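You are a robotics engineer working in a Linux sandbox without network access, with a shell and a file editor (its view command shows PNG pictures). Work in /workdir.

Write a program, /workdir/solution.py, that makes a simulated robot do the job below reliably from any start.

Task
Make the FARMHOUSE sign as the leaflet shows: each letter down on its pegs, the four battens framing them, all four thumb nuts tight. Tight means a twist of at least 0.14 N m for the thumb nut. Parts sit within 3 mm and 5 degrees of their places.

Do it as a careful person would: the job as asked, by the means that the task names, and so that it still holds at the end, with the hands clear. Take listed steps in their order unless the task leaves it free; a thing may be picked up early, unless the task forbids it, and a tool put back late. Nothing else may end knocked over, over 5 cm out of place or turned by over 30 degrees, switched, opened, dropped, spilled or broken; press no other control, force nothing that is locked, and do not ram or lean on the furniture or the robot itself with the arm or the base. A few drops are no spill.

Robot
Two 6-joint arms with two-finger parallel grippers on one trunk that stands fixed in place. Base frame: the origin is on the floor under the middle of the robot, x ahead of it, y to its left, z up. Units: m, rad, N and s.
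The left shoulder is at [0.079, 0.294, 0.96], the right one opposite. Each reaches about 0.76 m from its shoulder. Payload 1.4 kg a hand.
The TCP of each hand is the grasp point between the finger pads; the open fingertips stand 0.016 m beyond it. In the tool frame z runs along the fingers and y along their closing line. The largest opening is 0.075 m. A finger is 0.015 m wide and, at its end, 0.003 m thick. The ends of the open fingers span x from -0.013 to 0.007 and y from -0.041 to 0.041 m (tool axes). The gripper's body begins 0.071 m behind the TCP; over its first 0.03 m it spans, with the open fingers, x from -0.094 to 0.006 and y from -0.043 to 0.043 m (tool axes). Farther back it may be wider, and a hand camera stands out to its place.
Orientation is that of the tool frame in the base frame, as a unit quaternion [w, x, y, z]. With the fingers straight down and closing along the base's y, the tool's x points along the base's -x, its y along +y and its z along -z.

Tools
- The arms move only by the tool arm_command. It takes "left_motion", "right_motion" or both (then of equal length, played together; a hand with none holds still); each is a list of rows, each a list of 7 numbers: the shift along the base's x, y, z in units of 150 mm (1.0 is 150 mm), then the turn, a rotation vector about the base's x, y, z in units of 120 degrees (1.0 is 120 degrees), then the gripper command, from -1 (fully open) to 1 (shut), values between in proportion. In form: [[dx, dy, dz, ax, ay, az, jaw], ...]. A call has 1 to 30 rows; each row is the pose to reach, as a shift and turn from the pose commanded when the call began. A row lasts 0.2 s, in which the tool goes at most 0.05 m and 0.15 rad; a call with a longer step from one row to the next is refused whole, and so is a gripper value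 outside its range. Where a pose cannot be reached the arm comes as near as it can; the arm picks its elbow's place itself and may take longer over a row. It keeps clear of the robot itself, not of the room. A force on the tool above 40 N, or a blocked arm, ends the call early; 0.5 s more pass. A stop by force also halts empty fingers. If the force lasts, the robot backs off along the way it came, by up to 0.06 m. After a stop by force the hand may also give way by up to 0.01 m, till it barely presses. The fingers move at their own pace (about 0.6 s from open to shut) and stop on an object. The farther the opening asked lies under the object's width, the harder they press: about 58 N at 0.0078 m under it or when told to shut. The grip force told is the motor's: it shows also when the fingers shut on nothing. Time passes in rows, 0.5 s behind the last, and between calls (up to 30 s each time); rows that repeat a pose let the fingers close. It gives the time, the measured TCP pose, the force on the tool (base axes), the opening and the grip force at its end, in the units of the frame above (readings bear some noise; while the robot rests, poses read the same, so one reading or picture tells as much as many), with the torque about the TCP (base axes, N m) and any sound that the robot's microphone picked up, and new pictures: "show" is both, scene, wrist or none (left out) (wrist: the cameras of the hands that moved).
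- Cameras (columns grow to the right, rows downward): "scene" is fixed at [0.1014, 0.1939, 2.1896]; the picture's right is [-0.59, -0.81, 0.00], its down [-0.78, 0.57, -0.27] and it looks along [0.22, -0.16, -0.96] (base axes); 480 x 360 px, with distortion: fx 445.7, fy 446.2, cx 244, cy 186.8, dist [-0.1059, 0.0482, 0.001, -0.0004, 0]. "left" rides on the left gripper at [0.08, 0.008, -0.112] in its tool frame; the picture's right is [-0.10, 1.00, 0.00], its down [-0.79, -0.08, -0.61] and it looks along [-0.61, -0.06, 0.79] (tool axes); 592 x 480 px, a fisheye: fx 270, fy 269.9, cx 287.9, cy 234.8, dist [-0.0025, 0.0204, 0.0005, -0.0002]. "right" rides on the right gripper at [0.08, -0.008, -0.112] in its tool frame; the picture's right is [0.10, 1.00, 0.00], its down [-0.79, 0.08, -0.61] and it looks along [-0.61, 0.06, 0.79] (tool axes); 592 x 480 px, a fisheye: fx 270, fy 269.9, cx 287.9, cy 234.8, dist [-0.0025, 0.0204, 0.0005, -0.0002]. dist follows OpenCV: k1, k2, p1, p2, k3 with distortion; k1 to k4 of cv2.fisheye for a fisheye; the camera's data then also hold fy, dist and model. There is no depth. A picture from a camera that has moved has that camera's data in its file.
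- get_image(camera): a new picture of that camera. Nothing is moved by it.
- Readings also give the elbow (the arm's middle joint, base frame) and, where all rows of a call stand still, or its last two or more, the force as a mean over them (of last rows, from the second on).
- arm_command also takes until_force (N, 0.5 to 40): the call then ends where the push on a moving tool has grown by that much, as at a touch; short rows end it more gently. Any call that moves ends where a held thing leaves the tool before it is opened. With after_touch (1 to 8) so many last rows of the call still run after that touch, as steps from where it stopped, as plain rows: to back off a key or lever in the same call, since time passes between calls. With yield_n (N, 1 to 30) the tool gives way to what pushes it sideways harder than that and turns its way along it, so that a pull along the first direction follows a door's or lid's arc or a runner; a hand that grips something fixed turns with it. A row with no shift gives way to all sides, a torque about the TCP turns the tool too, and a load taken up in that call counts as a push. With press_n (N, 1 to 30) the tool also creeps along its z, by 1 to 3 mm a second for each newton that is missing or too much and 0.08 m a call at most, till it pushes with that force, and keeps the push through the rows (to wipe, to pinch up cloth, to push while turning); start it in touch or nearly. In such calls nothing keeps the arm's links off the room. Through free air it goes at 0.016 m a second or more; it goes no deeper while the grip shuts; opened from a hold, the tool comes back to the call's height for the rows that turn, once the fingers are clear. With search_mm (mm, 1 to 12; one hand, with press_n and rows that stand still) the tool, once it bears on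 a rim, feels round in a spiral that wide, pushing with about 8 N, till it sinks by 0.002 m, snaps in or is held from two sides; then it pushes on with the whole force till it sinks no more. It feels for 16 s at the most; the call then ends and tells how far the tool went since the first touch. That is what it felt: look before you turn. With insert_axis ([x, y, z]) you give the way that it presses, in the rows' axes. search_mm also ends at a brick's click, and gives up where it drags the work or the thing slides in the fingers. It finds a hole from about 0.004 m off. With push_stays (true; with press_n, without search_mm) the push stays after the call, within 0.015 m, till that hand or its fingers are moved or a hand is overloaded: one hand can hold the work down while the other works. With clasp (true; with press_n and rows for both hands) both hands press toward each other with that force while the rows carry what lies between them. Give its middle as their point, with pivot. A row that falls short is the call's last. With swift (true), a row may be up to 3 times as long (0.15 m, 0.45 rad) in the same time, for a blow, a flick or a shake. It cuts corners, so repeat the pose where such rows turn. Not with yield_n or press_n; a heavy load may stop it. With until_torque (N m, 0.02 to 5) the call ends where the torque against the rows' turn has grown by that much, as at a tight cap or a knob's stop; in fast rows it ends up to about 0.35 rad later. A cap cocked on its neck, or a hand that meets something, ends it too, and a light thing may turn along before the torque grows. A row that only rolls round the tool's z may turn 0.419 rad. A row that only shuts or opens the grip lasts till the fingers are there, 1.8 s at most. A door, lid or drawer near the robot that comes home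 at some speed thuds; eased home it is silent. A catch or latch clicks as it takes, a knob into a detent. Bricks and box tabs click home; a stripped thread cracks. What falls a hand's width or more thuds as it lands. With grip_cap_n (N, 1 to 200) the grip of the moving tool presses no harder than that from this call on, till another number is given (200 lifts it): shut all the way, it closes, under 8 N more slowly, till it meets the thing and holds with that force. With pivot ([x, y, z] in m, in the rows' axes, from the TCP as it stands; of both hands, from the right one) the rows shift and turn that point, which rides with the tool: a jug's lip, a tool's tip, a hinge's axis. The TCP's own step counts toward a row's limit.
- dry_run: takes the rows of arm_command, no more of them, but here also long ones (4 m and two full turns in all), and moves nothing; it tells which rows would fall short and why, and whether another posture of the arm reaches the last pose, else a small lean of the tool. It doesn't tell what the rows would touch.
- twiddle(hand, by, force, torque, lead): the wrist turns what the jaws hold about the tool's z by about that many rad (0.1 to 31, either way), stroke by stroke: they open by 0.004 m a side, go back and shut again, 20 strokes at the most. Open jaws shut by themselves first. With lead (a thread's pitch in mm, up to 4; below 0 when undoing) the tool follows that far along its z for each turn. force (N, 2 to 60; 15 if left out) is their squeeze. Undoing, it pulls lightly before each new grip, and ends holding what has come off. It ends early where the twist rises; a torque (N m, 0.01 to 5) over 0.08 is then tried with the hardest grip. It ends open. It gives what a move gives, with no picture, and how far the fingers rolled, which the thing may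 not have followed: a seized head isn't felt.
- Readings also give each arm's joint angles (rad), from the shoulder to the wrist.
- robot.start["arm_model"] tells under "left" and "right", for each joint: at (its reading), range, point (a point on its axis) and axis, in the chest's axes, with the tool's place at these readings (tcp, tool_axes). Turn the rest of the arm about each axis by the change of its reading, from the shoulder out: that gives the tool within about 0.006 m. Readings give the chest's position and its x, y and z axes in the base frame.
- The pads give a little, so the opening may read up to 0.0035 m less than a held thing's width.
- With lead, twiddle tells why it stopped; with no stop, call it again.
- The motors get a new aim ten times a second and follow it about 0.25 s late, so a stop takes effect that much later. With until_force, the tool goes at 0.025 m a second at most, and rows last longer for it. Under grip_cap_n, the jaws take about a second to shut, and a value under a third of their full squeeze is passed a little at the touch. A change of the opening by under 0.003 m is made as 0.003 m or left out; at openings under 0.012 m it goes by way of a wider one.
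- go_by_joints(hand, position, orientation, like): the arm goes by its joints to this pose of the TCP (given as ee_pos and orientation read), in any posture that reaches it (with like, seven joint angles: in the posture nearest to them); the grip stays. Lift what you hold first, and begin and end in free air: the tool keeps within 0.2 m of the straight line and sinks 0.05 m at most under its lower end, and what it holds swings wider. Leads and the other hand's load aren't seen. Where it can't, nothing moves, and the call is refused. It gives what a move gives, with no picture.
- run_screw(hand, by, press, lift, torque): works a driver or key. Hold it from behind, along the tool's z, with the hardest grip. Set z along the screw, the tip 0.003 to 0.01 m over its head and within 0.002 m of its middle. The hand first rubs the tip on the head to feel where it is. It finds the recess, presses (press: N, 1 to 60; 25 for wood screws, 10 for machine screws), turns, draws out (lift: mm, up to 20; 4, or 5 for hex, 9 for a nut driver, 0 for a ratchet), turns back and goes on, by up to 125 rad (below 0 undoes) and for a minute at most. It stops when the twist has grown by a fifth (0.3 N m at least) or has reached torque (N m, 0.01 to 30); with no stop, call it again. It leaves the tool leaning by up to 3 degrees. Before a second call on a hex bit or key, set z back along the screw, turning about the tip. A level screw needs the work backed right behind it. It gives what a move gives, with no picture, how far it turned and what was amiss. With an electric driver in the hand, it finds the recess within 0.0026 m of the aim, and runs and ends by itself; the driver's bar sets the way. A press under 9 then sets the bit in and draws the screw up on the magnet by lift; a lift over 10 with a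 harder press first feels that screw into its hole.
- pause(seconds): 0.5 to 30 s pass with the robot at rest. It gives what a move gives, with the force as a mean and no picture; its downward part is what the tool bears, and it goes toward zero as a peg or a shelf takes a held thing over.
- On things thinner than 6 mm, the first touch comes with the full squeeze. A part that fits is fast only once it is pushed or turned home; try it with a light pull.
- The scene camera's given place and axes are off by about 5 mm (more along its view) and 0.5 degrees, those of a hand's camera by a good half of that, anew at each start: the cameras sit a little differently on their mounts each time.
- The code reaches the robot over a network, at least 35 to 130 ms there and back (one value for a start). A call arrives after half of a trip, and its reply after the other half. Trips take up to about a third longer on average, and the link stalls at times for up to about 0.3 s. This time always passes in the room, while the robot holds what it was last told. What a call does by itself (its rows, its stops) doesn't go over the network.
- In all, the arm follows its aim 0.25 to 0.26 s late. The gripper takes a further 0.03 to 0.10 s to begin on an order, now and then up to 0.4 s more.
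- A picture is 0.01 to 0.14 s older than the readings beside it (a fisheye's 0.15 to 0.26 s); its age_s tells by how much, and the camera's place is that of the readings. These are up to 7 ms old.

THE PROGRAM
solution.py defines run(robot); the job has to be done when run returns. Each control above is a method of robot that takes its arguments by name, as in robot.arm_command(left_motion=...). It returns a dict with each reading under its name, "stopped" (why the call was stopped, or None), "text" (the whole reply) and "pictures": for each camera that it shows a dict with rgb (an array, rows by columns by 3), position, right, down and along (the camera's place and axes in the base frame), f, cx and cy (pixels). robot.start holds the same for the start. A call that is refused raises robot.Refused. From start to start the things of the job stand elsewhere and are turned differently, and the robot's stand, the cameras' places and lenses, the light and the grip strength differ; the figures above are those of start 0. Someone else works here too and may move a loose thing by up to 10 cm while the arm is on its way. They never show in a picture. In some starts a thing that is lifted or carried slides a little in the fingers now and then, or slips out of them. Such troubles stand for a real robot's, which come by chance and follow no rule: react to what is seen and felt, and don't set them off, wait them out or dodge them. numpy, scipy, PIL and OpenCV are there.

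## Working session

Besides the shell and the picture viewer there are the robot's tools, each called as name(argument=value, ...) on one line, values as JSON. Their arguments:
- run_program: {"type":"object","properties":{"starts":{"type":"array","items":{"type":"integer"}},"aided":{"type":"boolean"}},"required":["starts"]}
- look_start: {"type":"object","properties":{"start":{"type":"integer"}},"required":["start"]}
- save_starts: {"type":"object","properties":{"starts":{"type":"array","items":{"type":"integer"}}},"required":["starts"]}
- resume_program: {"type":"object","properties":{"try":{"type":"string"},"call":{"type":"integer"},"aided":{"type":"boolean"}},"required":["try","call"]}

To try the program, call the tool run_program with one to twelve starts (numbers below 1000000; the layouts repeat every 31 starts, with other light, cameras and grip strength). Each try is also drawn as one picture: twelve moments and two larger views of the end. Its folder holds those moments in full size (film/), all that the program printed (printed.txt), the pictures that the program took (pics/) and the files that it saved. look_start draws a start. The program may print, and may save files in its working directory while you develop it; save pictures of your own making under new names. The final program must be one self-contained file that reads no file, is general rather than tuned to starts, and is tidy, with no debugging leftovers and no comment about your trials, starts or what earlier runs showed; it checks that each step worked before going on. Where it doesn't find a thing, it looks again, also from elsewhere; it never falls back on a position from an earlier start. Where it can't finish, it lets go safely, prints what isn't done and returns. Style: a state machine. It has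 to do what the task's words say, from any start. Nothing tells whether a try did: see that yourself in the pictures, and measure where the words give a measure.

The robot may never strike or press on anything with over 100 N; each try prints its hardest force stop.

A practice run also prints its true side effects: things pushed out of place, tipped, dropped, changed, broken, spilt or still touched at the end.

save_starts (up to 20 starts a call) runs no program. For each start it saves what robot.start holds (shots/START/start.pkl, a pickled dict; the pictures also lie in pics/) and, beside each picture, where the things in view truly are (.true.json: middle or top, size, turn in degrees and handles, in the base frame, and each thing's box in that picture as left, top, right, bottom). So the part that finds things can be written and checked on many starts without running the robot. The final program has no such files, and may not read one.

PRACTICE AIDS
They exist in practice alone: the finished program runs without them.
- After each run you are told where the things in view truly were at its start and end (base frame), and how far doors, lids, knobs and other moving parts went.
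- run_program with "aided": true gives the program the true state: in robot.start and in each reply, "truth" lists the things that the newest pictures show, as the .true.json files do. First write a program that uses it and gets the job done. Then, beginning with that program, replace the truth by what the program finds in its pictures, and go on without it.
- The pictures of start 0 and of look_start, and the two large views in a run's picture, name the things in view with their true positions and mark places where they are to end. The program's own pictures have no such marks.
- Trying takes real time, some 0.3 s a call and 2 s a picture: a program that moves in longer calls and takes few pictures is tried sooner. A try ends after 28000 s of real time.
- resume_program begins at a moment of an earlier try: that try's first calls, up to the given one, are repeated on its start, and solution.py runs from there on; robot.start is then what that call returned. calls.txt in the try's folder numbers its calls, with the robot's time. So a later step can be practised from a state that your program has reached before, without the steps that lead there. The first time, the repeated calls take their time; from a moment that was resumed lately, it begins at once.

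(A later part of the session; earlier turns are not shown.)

View /workdir/v/o.png

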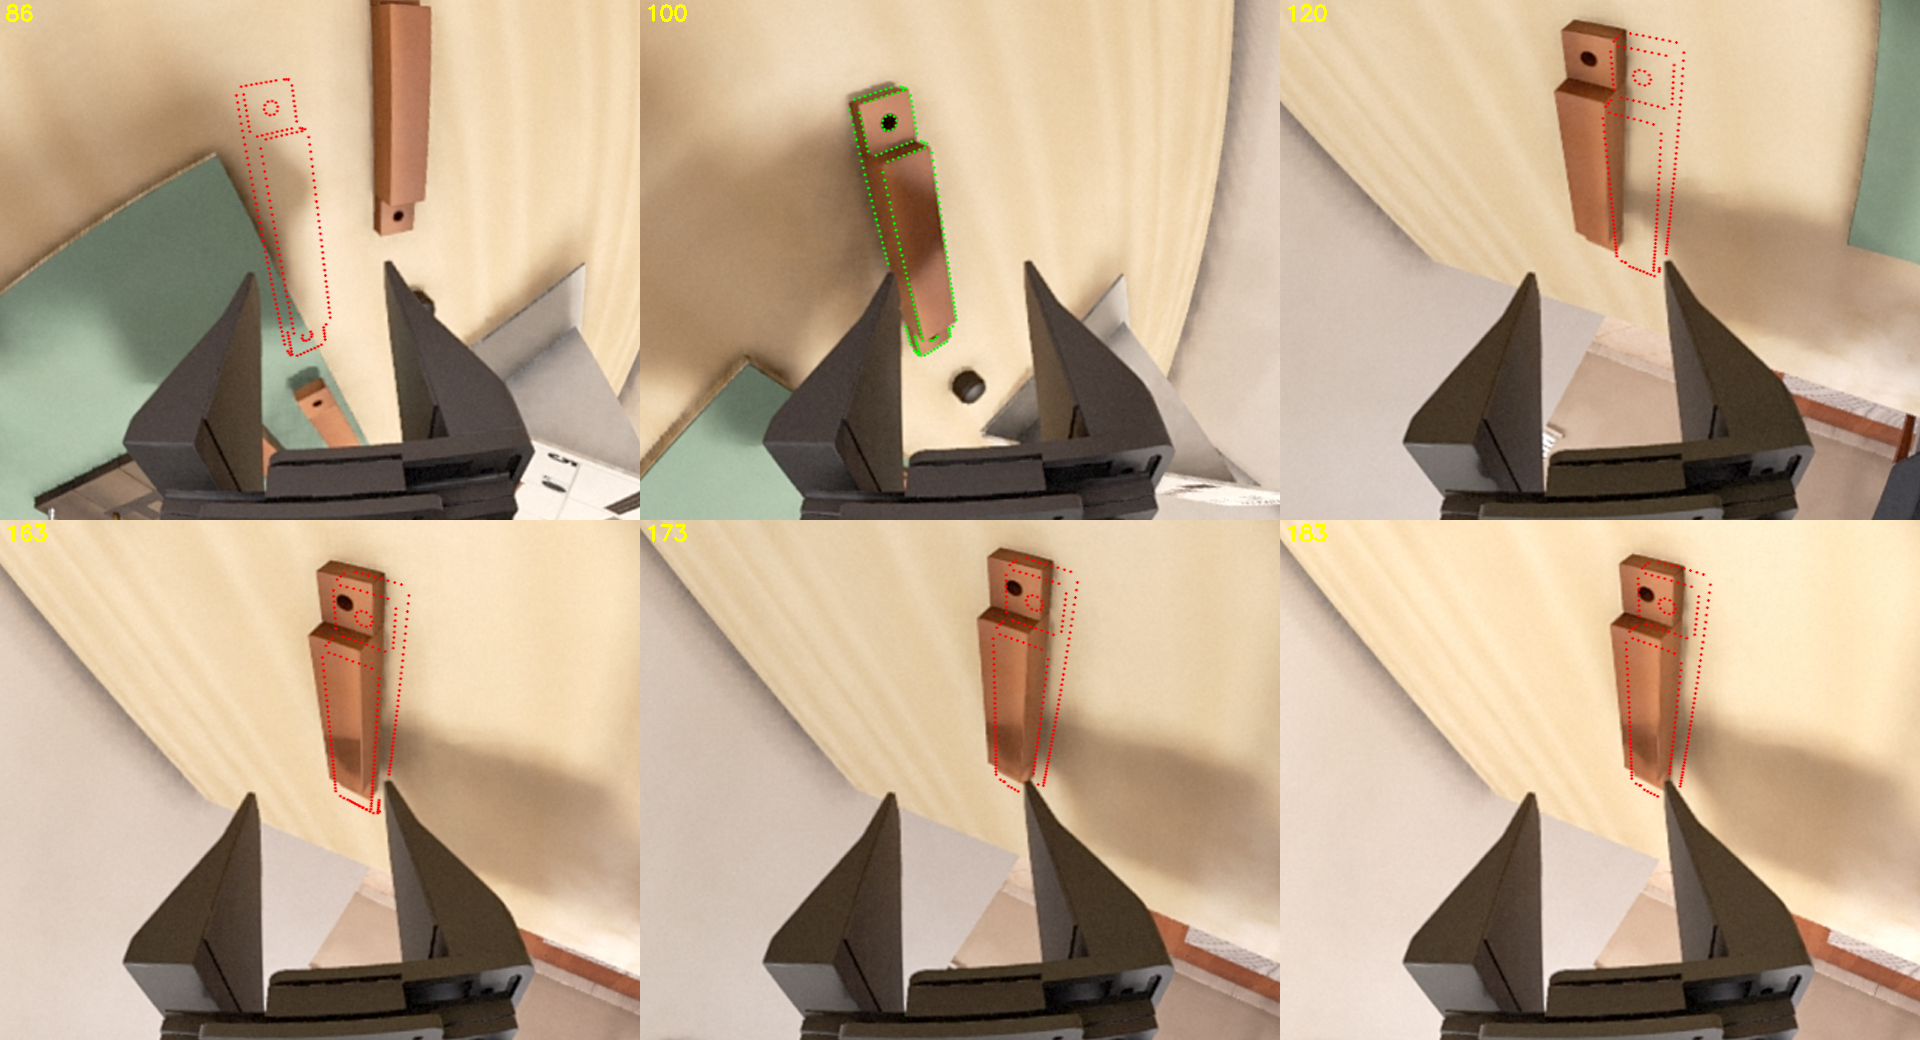

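```bash
cd /workdir; wc -l src/*.py; cat src/p1_geometry.py src/p5_robot.py
```

```text
   144 src/p1_geometry.py
   343 src/p2_shapes.py
   169 src/p3_view.py
   273 src/p4_find.py
   347 src/p5_robot.py
   540 src/p6_plan.py
   188 src/p7_cell.py
   599 src/p8_job.py
  2603 total
"""Builds the FARMHOUSE sign: nine letters, two short battens, two long battens, four thumb nuts.

Every part is found in the hand cameras' pictures, measured again in the fingers and steered onto
its pegs or studs against the board as the same picture shows it. Lengths are in metres and angles
in radians; the shapes of the parts are written in millimetres.
"""
import cv2
import numpy as np
from numpy.linalg import norm

MM = 0.001
DEG = np.pi / 180
UP = np.array([0.0, 0.0, 1.0])
SIDES = ("left", "right")


# ---------------------------------------------------------------- rigid motions

def turn(vector):
    return cv2.Rodrigues(np.asarray(vector, float))[0]


def turn_vector(R):
    w = np.array([R[2, 1] - R[1, 2], R[0, 2] - R[2, 0], R[1, 0] - R[0, 1]]) / 2
    sine, cosine = norm(w), (np.trace(R) - 1) / 2
    if cosine < -0.99:
        return cv2.Rodrigues(R)[0].ravel()
    return w * (np.arctan2(sine, cosine) / sine if sine > 1e-12 else 1.0)


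def frame(R=None, at=None):
    M = np.eye(4)
    if R is not None:
        M[:3, :3] = R
    if at is not None:
        M[:3, 3] = at
    return M


def shift(x=0.0, y=0.0, z=0.0):
    return frame(at=(x, y, z))


def flat(x, y, z, yaw):
    return frame(turn(UP * yaw), (x, y, z))


def small(d):
    """The motion for six numbers: a shift and a turn vector."""
    return frame(turn(d[3:6]), d[:3])


def six(M):
    return np.r_[M[:3, 3], turn_vector(M[:3, :3])]


def inverse(M):
    return frame(M[:3, :3].T, -M[:3, :3].T @ M[:3, 3])


def apply(M, points):
    return np.asarray(points) @ M[:3, :3].T + M[:3, 3]


def between(A, B, share):
    R = turn(share * turn_vector(B[:3, :3] @ A[:3, :3].T)) @ A[:3, :3]
    return frame(R, A[:3, 3] + share * (B[:3, 3] - A[:3, 3]))


def yaw_of(M):
    return np.arctan2(M[1, 0], M[0, 0])


def tilt_of(M):
    return np.arccos(np.clip(M[2, 2], -1, 1))


def wrap(angle):
    return (angle + np.pi) % (2 * np.pi) - np.pi


def unit(v):
    return v / (norm(v, axis=-1, keepdims=True) + 1e-12)


def spiral(count):
    """Level points that cover the plane evenly, from the middle outward."""
    return np.sqrt(count) * np.array([np.cos(2.4 * count), np.sin(2.4 * count), 0])


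def quaternion(R):
    v = turn_vector(R)
    return [float(a) for a in np.r_[np.cos(norm(v) / 2), unit(v) * np.sin(norm(v) / 2)]]


# ---------------------------------------------------------------- the arm's links

DOWN = np.diag([-1.0, 1.0, -1.0])
JOINT_AXES = np.array([[0, 0, 1], [0, 1, 0], [0, 1, 0], [0, 1, 0], [1, 0, 0], [0, 0, 1]], float)
JOINT_POINTS = np.array([[60, 0, 0], [80, 0, 0], [80, 0, 264], [325, 0, 324], [325, 0, 250], [325, 0, 250]]) * MM
TOOL_AT_ZERO = frame(DOWN, np.array([281, 0, 83.7]) * MM)
SHOULDER = {"left": np.array([0, 0.3, 0.96]), "right": np.array([0, -0.3, 0.96])}
UPPER_ARM, FOREARM, WRIST = 0.264, np.hypot(0.245, 0.06), 0.074
ELBOW_STRAIGHT = -np.arctan2(0.245, 0.06)
JOINT_LOW = np.array([-1.9, -1.0, ELBOW_STRAIGHT + 0.3, -177.5 * DEG, -87.5 * DEG, -117.5 * DEG])
JOINT_HIGH = np.array([1.9, 1.9, 1.3, -2.5 * DEG, 87.5 * DEG, 117.5 * DEG])


def forward(side, q, with_jacobian=False):
    M = frame(at=SHOULDER[side])
    axes, points = [], []
    for axis, point, angle in zip(JOINT_AXES, JOINT_POINTS, q):
        axes.append(M[:3, :3] @ axis)
        points.append(apply(M, point))
        R = turn(axis * angle)
        M = M @ frame(R, point - R @ point)
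    M = M @ TOOL_AT_ZERO
    if not with_jacobian:
        return M
    return M, np.vstack([np.cross(axes, M[:3, 3] - np.array(points)).T, np.transpose(axes)])


def backward(side, M):
    """The joint angles of a tool pose, elbow up; beyond its reach the arm is taken as stretched."""
    R = M[:3, :3] @ DOWN
    wrist = M[:3, 3] - SHOULDER[side] + R @ (JOINT_POINTS[5] - TOOL_AT_ZERO[:3, 3]) - JOINT_POINTS[0]
    swing = np.arctan2(wrist[1], wrist[0])
    Q = turn(-swing * UP) @ R
    pitch = np.arctan2(Q[0, 2], Q[2, 2])
    x = np.hypot(wrist[0], wrist[1]) - 0.02 + WRIST * np.sin(pitch)
    z = wrist[2] + WRIST * np.cos(pitch)
    a, b = UPPER_ARM, FOREARM
    d = np.clip(np.hypot(x, z), 0.05, a + b - 1e-9)
    shoulder = np.arctan2(x, z) - np.arccos((a * a + d * d - b * b) / (2 * a * d))
    elbow = np.pi - np.arccos((a * a + b * b - d * d) / (2 * a * b)) + ELBOW_STRAIGHT
    return np.array([swing, shoulder, elbow, pitch - shoulder - elbow,
                     -np.arcsin(np.clip(Q[1, 2], -1, 1)), np.arctan2(Q[1, 0], Q[1, 1])])


def pointing(yaw, pitch=0.0, lean=0.0):
    """Fingers down, the camera looking toward yaw; pitch lifts the fingers that way, lean sideways."""
    return turn(UP * yaw) @ turn([0, -pitch, 0]) @ turn([lean, 0, 0]) @ DOWN


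# ---------------------------------------------------------------- where the arms truly are

PLAY = np.array([6, 29, 15, 21, 18, 14]) * 1e-3
SAG = np.array([0, 5, 3, -1, 0, 0]) * 1e-3
BACKLASH = np.array([3.2, 2, 0.5, 3, 3.4, 3.2]) * 1e-3
FLEX = np.array([0, 45, 0, 94, 88, 0]) * 1e-3
STIFFNESS = np.array([80, 80, 80, 10, 10, 10.0])
MODEL_DOUBT = np.diag(np.square([0.8 * MM] * 3 + [0.003] * 3))
FULL_OPENING = 0.075


class Calibration:
    """A Kalman filter over the board's pose and, for each arm, the errors of its readings.

    An arm has six numbers each for joint offsets, the tool's seat, backlash and flex.
    """

    def __init__(self):
        arm = np.r_[np.zeros(12), BACKLASH, FLEX]
        doubt = np.r_[[0.02] * 3, [0.06] * 3, [1.5 * MM] * 3, [0.006] * 3, [0.001] * 6, [0.02] * 6]
        self.state = np.r_[0.45, 0, 0.748, -np.pi / 2, arm, arm]
        self.covariance = np.diag(np.square(np.r_[0.2, 0.2, 0.01, 0.3, doubt, doubt]))

    @staticmethod
    def place(side):
        start = 4 + 24 * SIDES.index(side)
        return slice(start, start + 24)

    @property
    def board(self):
        return flat(*self.state[:4])

    @staticmethod
    def weight_levers(side, q):
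        M, J = forward(side, q, True)
        centre = M[:3, :3] @ [-0.044, 0, -0.1]
        return -(J[:3] + np.cross(J[3:].T, centre).T)[2]

    def terms(self, side):
        return self.state[self.place(side)].reshape(4, 6)

    def true_joints(self, side, q, way):
        offsets, _, backlash, flex = self.terms(side)
        return q + offsets - backlash * way + flex * self.weight_levers(side, q + offsets)

    def read_joints(self, side, q, way):
        offsets, _, backlash, flex = self.terms(side)
        return q - offsets + backlash * way - flex * self.weight_levers(side, q)

    def predict(self, side, q, way):
        """The tool's pose, and how its pose against the board changes with the state."""
        true = self.true_joints(side, q, way)
        M, J = forward(side, true, True)
        M = M @ small(self.terms(side)[1])
        to_tool = np.kron(np.eye(2), M[:3, :3].T)
        J = to_tool @ J
        H = np.zeros((6, len(self.state)))
        H[:3, :3] = -M[:3, :3].T
        H[:, 3] = -to_tool @ np.r_[np.cross(UP, M[:3, 3] - self.state[:3]), UP]
        H[:, self.place(side)] = np.c_[J, np.eye(6), -J * way, J * self.weight_levers(side, true)]
        return M, H

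    def doubt(self, side, q, way):
        H = self.predict(side, q, way)[1]
        return H @ self.covariance @ H.T + MODEL_DOUBT

    def loosen_board(self, amount):
        self.covariance[[0, 1, 3], [0, 1, 3]] += np.square([amount, amount, amount / 0.3])

    def update(self, side, q, way, on_board, information):
        """Takes in the tool's pose as it was seen in the board's frame."""
        noise = np.linalg.inv(information + np.eye(6)) + MODEL_DOUBT
        before = self.state.copy()
        for _ in range(3):
            M, H = self.predict(side, q, way)
            surprise = six(inverse(M) @ self.board @ on_board) + H @ (self.state - before)
            gain = self.covariance @ H.T @ np.linalg.inv(H @ self.covariance @ H.T + noise)
            self.state = before + gain @ surprise
        self.covariance -= gain @ H @ self.covariance
        self.covariance = (self.covariance + self.covariance.T) / 2
        drifting = np.arange(6) + self.place(side).start
        self.covariance[drifting, drifting] += 0.0002 ** 2
        self.loosen_board(0.05 * MM)


class Arm:
    """One arm. Friction holds each joint back by its play, so commands lead the joint by as much."""

    def __init__(self, side, calibration, reply):
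        self.side, self.calibration = side, calibration
        self.outward = -1 if side == "left" else 1
        self.mount, self.gains = None, None
        self.play = {1: PLAY - SAG, -1: PLAY + SAG}
        self.read(reply)
        self.command = self.q.copy()
        self.jaw = -1.0
        self.in_step = False
        self.refused = []

    def read(self, reply):
        q = np.array(reply[self.side + "_joint angles"])[[0, 1, 3, 4, 5, 6]] - np.array([0, 0, 1, 1, 1, 0]) * np.pi / 2
        self.q = q * ([-1, 1, 1, 1, 1, 1] if self.side == "left" else [1, 1, 1, 1, -1, -1])
        self.opening = reply[self.side + "_opening"]
        self.twist = reply[self.side + "_moment"][2]

    @property
    def way(self):
        return np.tanh(2 * (self.command - self.q) / PLAY)

    @property
    def joints(self):
        return self.calibration.true_joints(self.side, self.q, self.way)

    @property
    def seat(self):
        return small(self.calibration.terms(self.side)[1])

    @property
    def tool(self):
        return self.tool_at(self.joints)

    def tool_at(self, joints):
        """The tool's pose in the board's frame."""
        return inverse(self.calibration.board) @ forward(self.side, joints) @ self.seat

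    def joints_for(self, tool):
        return backward(self.side, self.calibration.board @ tool @ inverse(self.seat))

    def offset(self, point):
        """The level way from the arm's first axis to a point, in the board's frame."""
        return (point - apply(inverse(self.calibration.board), SHOULDER[self.side] + JOINT_POINTS[0])) * [1, 1, 0]

    def within_reach(self, tool):
        """The pose, drawn toward the shoulder as far as the elbow needs."""
        for _ in range(20):
            if self.joints_for(tool)[2] > JOINT_LOW[2] - 0.05:
                break
            tool = shift(*(-2 * MM * unit(self.offset(tool[:3, 3])))) @ tool
        return tool

    def room(self, joints):
        """How far the joints keep from their ends, in radians."""
        q = joints - self.calibration.terms(self.side)[0]
        return min((q - JOINT_LOW - PLAY).min(), (JOINT_HIGH - PLAY - q).min())

    def plays(self, joints):
        """The leads that move the joints up and down; the shoulder's grow with the arm's reach."""
        load = np.array([1, 1 - 0.36 * joints[2], 1, 1, 1, 1])
        return self.play[1] * load, -self.play[-1] * load

    @property
    def slack(self):
        """The command under which the arm neither moves nor pushes."""
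        return self.q + np.mean(self.plays(self.q), 0)

    def commands_for(self, path, push=None, bearing=None):
        """Commands that take the true joints along a path; push is a force to add at its end, bearing one all along."""
        aim, command, commands = self.joints, self.command.copy(), []
        travel = np.abs(path - aim).max(0)
        up, down = self.plays(aim)
        present = np.clip(self.command - self.q, 1.4 * down, 1.4 * up) * (travel < 0.02)
        resting = (travel <= 0.001) & ((np.arange(6) == 2) | (push is not None))
        command = np.where(resting, self.slack, command)
        self.last_way = np.zeros(6)
        for joints in path:
            way = np.sign(joints - aim) * (np.abs(joints - aim) > 0.001)
            up, down = self.plays(joints)
            lead = np.where(way > 0, np.maximum(up, present), np.minimum(down, present))
            command = np.where(way != 0, self.calibration.read_joints(self.side, joints, way) + lead, command)
            aim = np.where(way != 0, joints, aim)
            self.last_way = np.where(way != 0, way, self.last_way)
            commands.append(command)
        if push is not None:
            commands += [command + share * self.strain(np.r_[push, 0, 0, 0]) for share in (0.33, 0.67, 1)]
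        if bearing is not None:
            strain = self.strain(np.r_[bearing, 0, 0, 0])
            commands = [self.command + share * strain for share in (0.33, 0.67, 1, 1)] + list(commands + strain)
        return list(np.clip(commands, JOINT_LOW - [0, 0, 0.15, 0, 0, 0], JOINT_HIGH))

    def strain(self, wrench):
        """What a force and a torque at the tool, in the board's axes, add to the joints' commands."""
        return self.rates(self.tool[:3, 3]).T @ wrench / STIFFNESS

    def rates(self, point):
        """How a point that rides with the tool shifts and turns for each joint, in the board's axes."""
        M, J = forward(self.side, self.joints, True)
        board = self.calibration.board
        lever = apply(board, point) - M[:3, 3]
        return np.kron(np.eye(2), board[:3, :3].T) @ np.r_[J[:3] + np.cross(J[3:].T, lever).T, J[3:]]

    def line(self, start, goal, step=0.012):
        """The true joint angles along a straight move of the tool."""
        size = max(norm(goal[:3, 3] - start[:3, 3]), 0.3 * norm(six(inverse(start) @ goal)[3:]))
        return [self.joints_for(between(start, goal, share)) for share in np.linspace(0, 1, int(size / step) + 2)[1:]]

    def learn_play(self, before):
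        for way, lead in zip((1, -1), self.plays(self.q)):
            sure = (self.last_way == way) & (way * (self.q - before) > 0.004)
            ratio = np.clip((self.command - self.q) / lead, 0.4, 1.6)
            self.play[way] = np.where(sure, self.play[way] * (0.9 + 0.1 * ratio), self.play[way])


class Trouble(Exception):
    """A step did not work."""


class Body:
    """The robot: moves the arms along paths of true joint angles and takes pictures."""

    def __init__(self, robot):
        self.robot = robot
        self.calibration = Calibration()
        self.arms = {side: Arm(side, self.calibration, robot.start) for side in SIDES}

    def read(self, reply):
        for arm in self.arms.values():
            arm.read(reply)
        return reply

    def take_command(self, arm):
        """Rows count from the commanded pose, which only a move by joints states outright."""
        M = forward(arm.side, np.clip(arm.q, JOINT_LOW, JOINT_HIGH))
        for rise in (0.01, 0.04):
            goal = shift(z=rise) @ M
            try:
                self.robot.go_by_joints(hand=arm.side, position=goal[:3, 3].tolist(), orientation=quaternion(goal[:3, :3]))
            except self.robot.Refused:
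                continue
            arm.command, arm.in_step = backward(arm.side, goal), True
            break
        self.read(self.robot.pause(seconds=0.5))

    @staticmethod
    def rows(arm, commands, jaw):
        origin = forward(arm.side, arm.command)
        poses = [forward(arm.side, command) for command in commands]
        return [[*((M[:3, 3] - origin[:3, 3]) / 0.15).tolist(),
                 *(turn_vector(M[:3, :3] @ origin[:3, :3].T) / (120 * DEG)).tolist(), float(jaw)] for M in poses]

    def send(self, commands, **options):
        """Plays equally long lists of joint commands, by arm."""
        steps = {arm: [arm.command] for arm in commands}
        for index in range(len(next(iter(commands.values())))):
            size = 0
            for arm, own in commands.items():
                A, B = forward(arm.side, steps[arm][-1]), forward(arm.side, own[index])
                size = max(size, norm(B[:3, 3] - A[:3, 3]) / 0.045, norm(six(inverse(A) @ B)[3:]) / 0.135)
            for arm, own in commands.items():
                steps[arm] += list(np.linspace(steps[arm][-1], own[index], int(size) + 2)[1:])
        for first in range(1, len(next(iter(steps.values()))), 22):
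            batch = {arm: own[first:first + 22] for arm, own in steps.items()}
            self.play({arm: self.rows(arm, own, arm.jaw) for arm, own in batch.items()},
                      {arm: own[-1] for arm, own in batch.items()}, **options)

    def play(self, rows, ends, **options):
        """Plays rows, by arm, that end at the given joint commands. A stop resets the commands of both arms."""
        reply = self.read(self.robot.arm_command(**{arm.side + "_motion": own for arm, own in rows.items()}, **options))
        if reply["stopped"] or "short" in reply["text"]:
            for arm in self.arms.values():
                arm.command, arm.in_step = arm.q.copy(), False
            raise Trouble("the move ended early: " + (reply["stopped"] or "out of reach"))
        for arm, end in ends.items():
            arm.command = end

    def follow(self, paths, push=None, bearing=None, free=True):
        """Takes arms along paths of true joint angles, together, and lets them come to rest."""
        for arm, path in paths.items():
            if path[-1][2] < ELBOW_STRAIGHT + 0.01:
                raise Trouble("the way is out of reach")
            if not arm.in_step:
                self.take_command(arm)
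        before = {arm: arm.q for arm in paths}
        commands = {arm: arm.commands_for(path, push, bearing) for arm, path in paths.items()}
        length = max(map(len, commands.values())) + 2
        self.send({arm: own + own[-1:] * (length - len(own)) for arm, own in commands.items()})
        if free and push is None and bearing is None:
            for arm in paths:
                arm.learn_play(before[arm])

    def move(self, goals, step=0.012, **options):
        """Moves tools, by arm, straight to their poses."""
        starts = {arm: arm.tool for arm in goals}
        goals = {arm: arm.within_reach(goal) for arm, goal in goals.items()}
        size = max(max(norm(goals[arm][:3, 3] - M[:3, 3]), 0.3 * norm(six(inverse(M) @ goals[arm])[3:]))
                   for arm, M in starts.items())
        shares = np.linspace(0, 1, int(size / step) + 2)[1:]
        self.follow({arm: [arm.joints_for(between(M, goals[arm], share)) for share in shares]
                     for arm, M in starts.items()}, **options)

    def settle(self, goals, tolerance):
        """Moves tools to their poses, again where the readings show them off."""
        for _ in range(3):
            self.move(goals, 0.007)
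            goals = {arm: goal for arm, goal in goals.items() if norm(arm.tool[:3, 3] - goal[:3, 3]) > tolerance}
            if not goals:
                break

    def stir(self, arm, force, twist):
        """Lets a tool that bears on something push once round sideways, and twist to and fro."""
        wrenches = [np.r_[force * np.cos(angle), force * np.sin(angle), 0, 0, 0, twist * np.sin(2 * angle + force)]
                    for angle in np.arange(0, 391, 30) * DEG] + [np.zeros(6)]
        self.send({arm: [arm.command + arm.strain(wrench) for wrench in wrenches]})

    def stroke(self, arm, path, opening, squeeze):
        """Opens the fingers, swings along a path of true joint angles, grips and swings back."""
        commands = arm.commands_for(np.array(path + path[-2::-1]))
        out, back = commands[:len(path)], commands[len(path):]
        rows = (self.rows(arm, [arm.command] + out + out[-1:], 1 - 2 * opening / FULL_OPENING)
                + self.rows(arm, out[-1:] + back + back[-1:], 1.0))
        arm.jaw = 1.0
        self.play({arm: rows}, {arm: back[-1]}, swift=True, grip_cap_n=squeeze)

    def allows(self, arm, tool):
        """Whether the robot would go to a pose without meeting itself; notes a pose that it would not."""
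        joints = arm.joints_for(tool)
        commands = np.linspace(arm.command, self.calibration.read_joints(arm.side, joints, 0), 6)[1:]
        reply = self.robot.dry_run(**{arm.side + "_motion": self.rows(arm, commands, arm.jaw)})
        short = "5" in reply.get(arm.side + " hand would fall short", "").split("(")[0]
        if short:
            arm.refused.append(joints)
        return not short

    def relax(self, arms):
        """Takes the push out of arms, so that they stay where they are when the fingers let go."""
        self.send({arm: [arm.slack] * 2 for arm in arms})

    def jaws(self, openings, squeeze=200):
        for arm, opening in openings.items():
            arm.jaw = float(np.clip(1 - 2 * opening / FULL_OPENING, -1, 1))
        self.send({arm: [arm.command] * 3 for arm in openings}, grip_cap_n=squeeze)

    def look(self, arm):
        picture = self.robot.get_image(camera=arm.side)["pictures"][arm.side]
        if arm.mount is None:
            self.find_fingers(arm, picture)
        return View(picture, arm.tool, arm.mount, arm.opening, np.ones(3) if arm.gains is None else arm.gains)

    @staticmethod
    def find_fingers(arm, picture):
        """Takes the camera's place on the hand from the outline of the fingers."""
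        mount = nominal_mount(arm.side)
        view = View(picture, np.eye(4), mount, arm.opening, np.ones(3))
        prior = np.diag(1 / np.square([5 * MM] * 3 + [1e-5] * 3))
        fit = view.align(finger_edges(arm.opening), inverse(mount), prior, (14, 8, 4, 2, 2))
        arm.mount = inverse(fit.pose) if fit.share > 0.6 else mount
```

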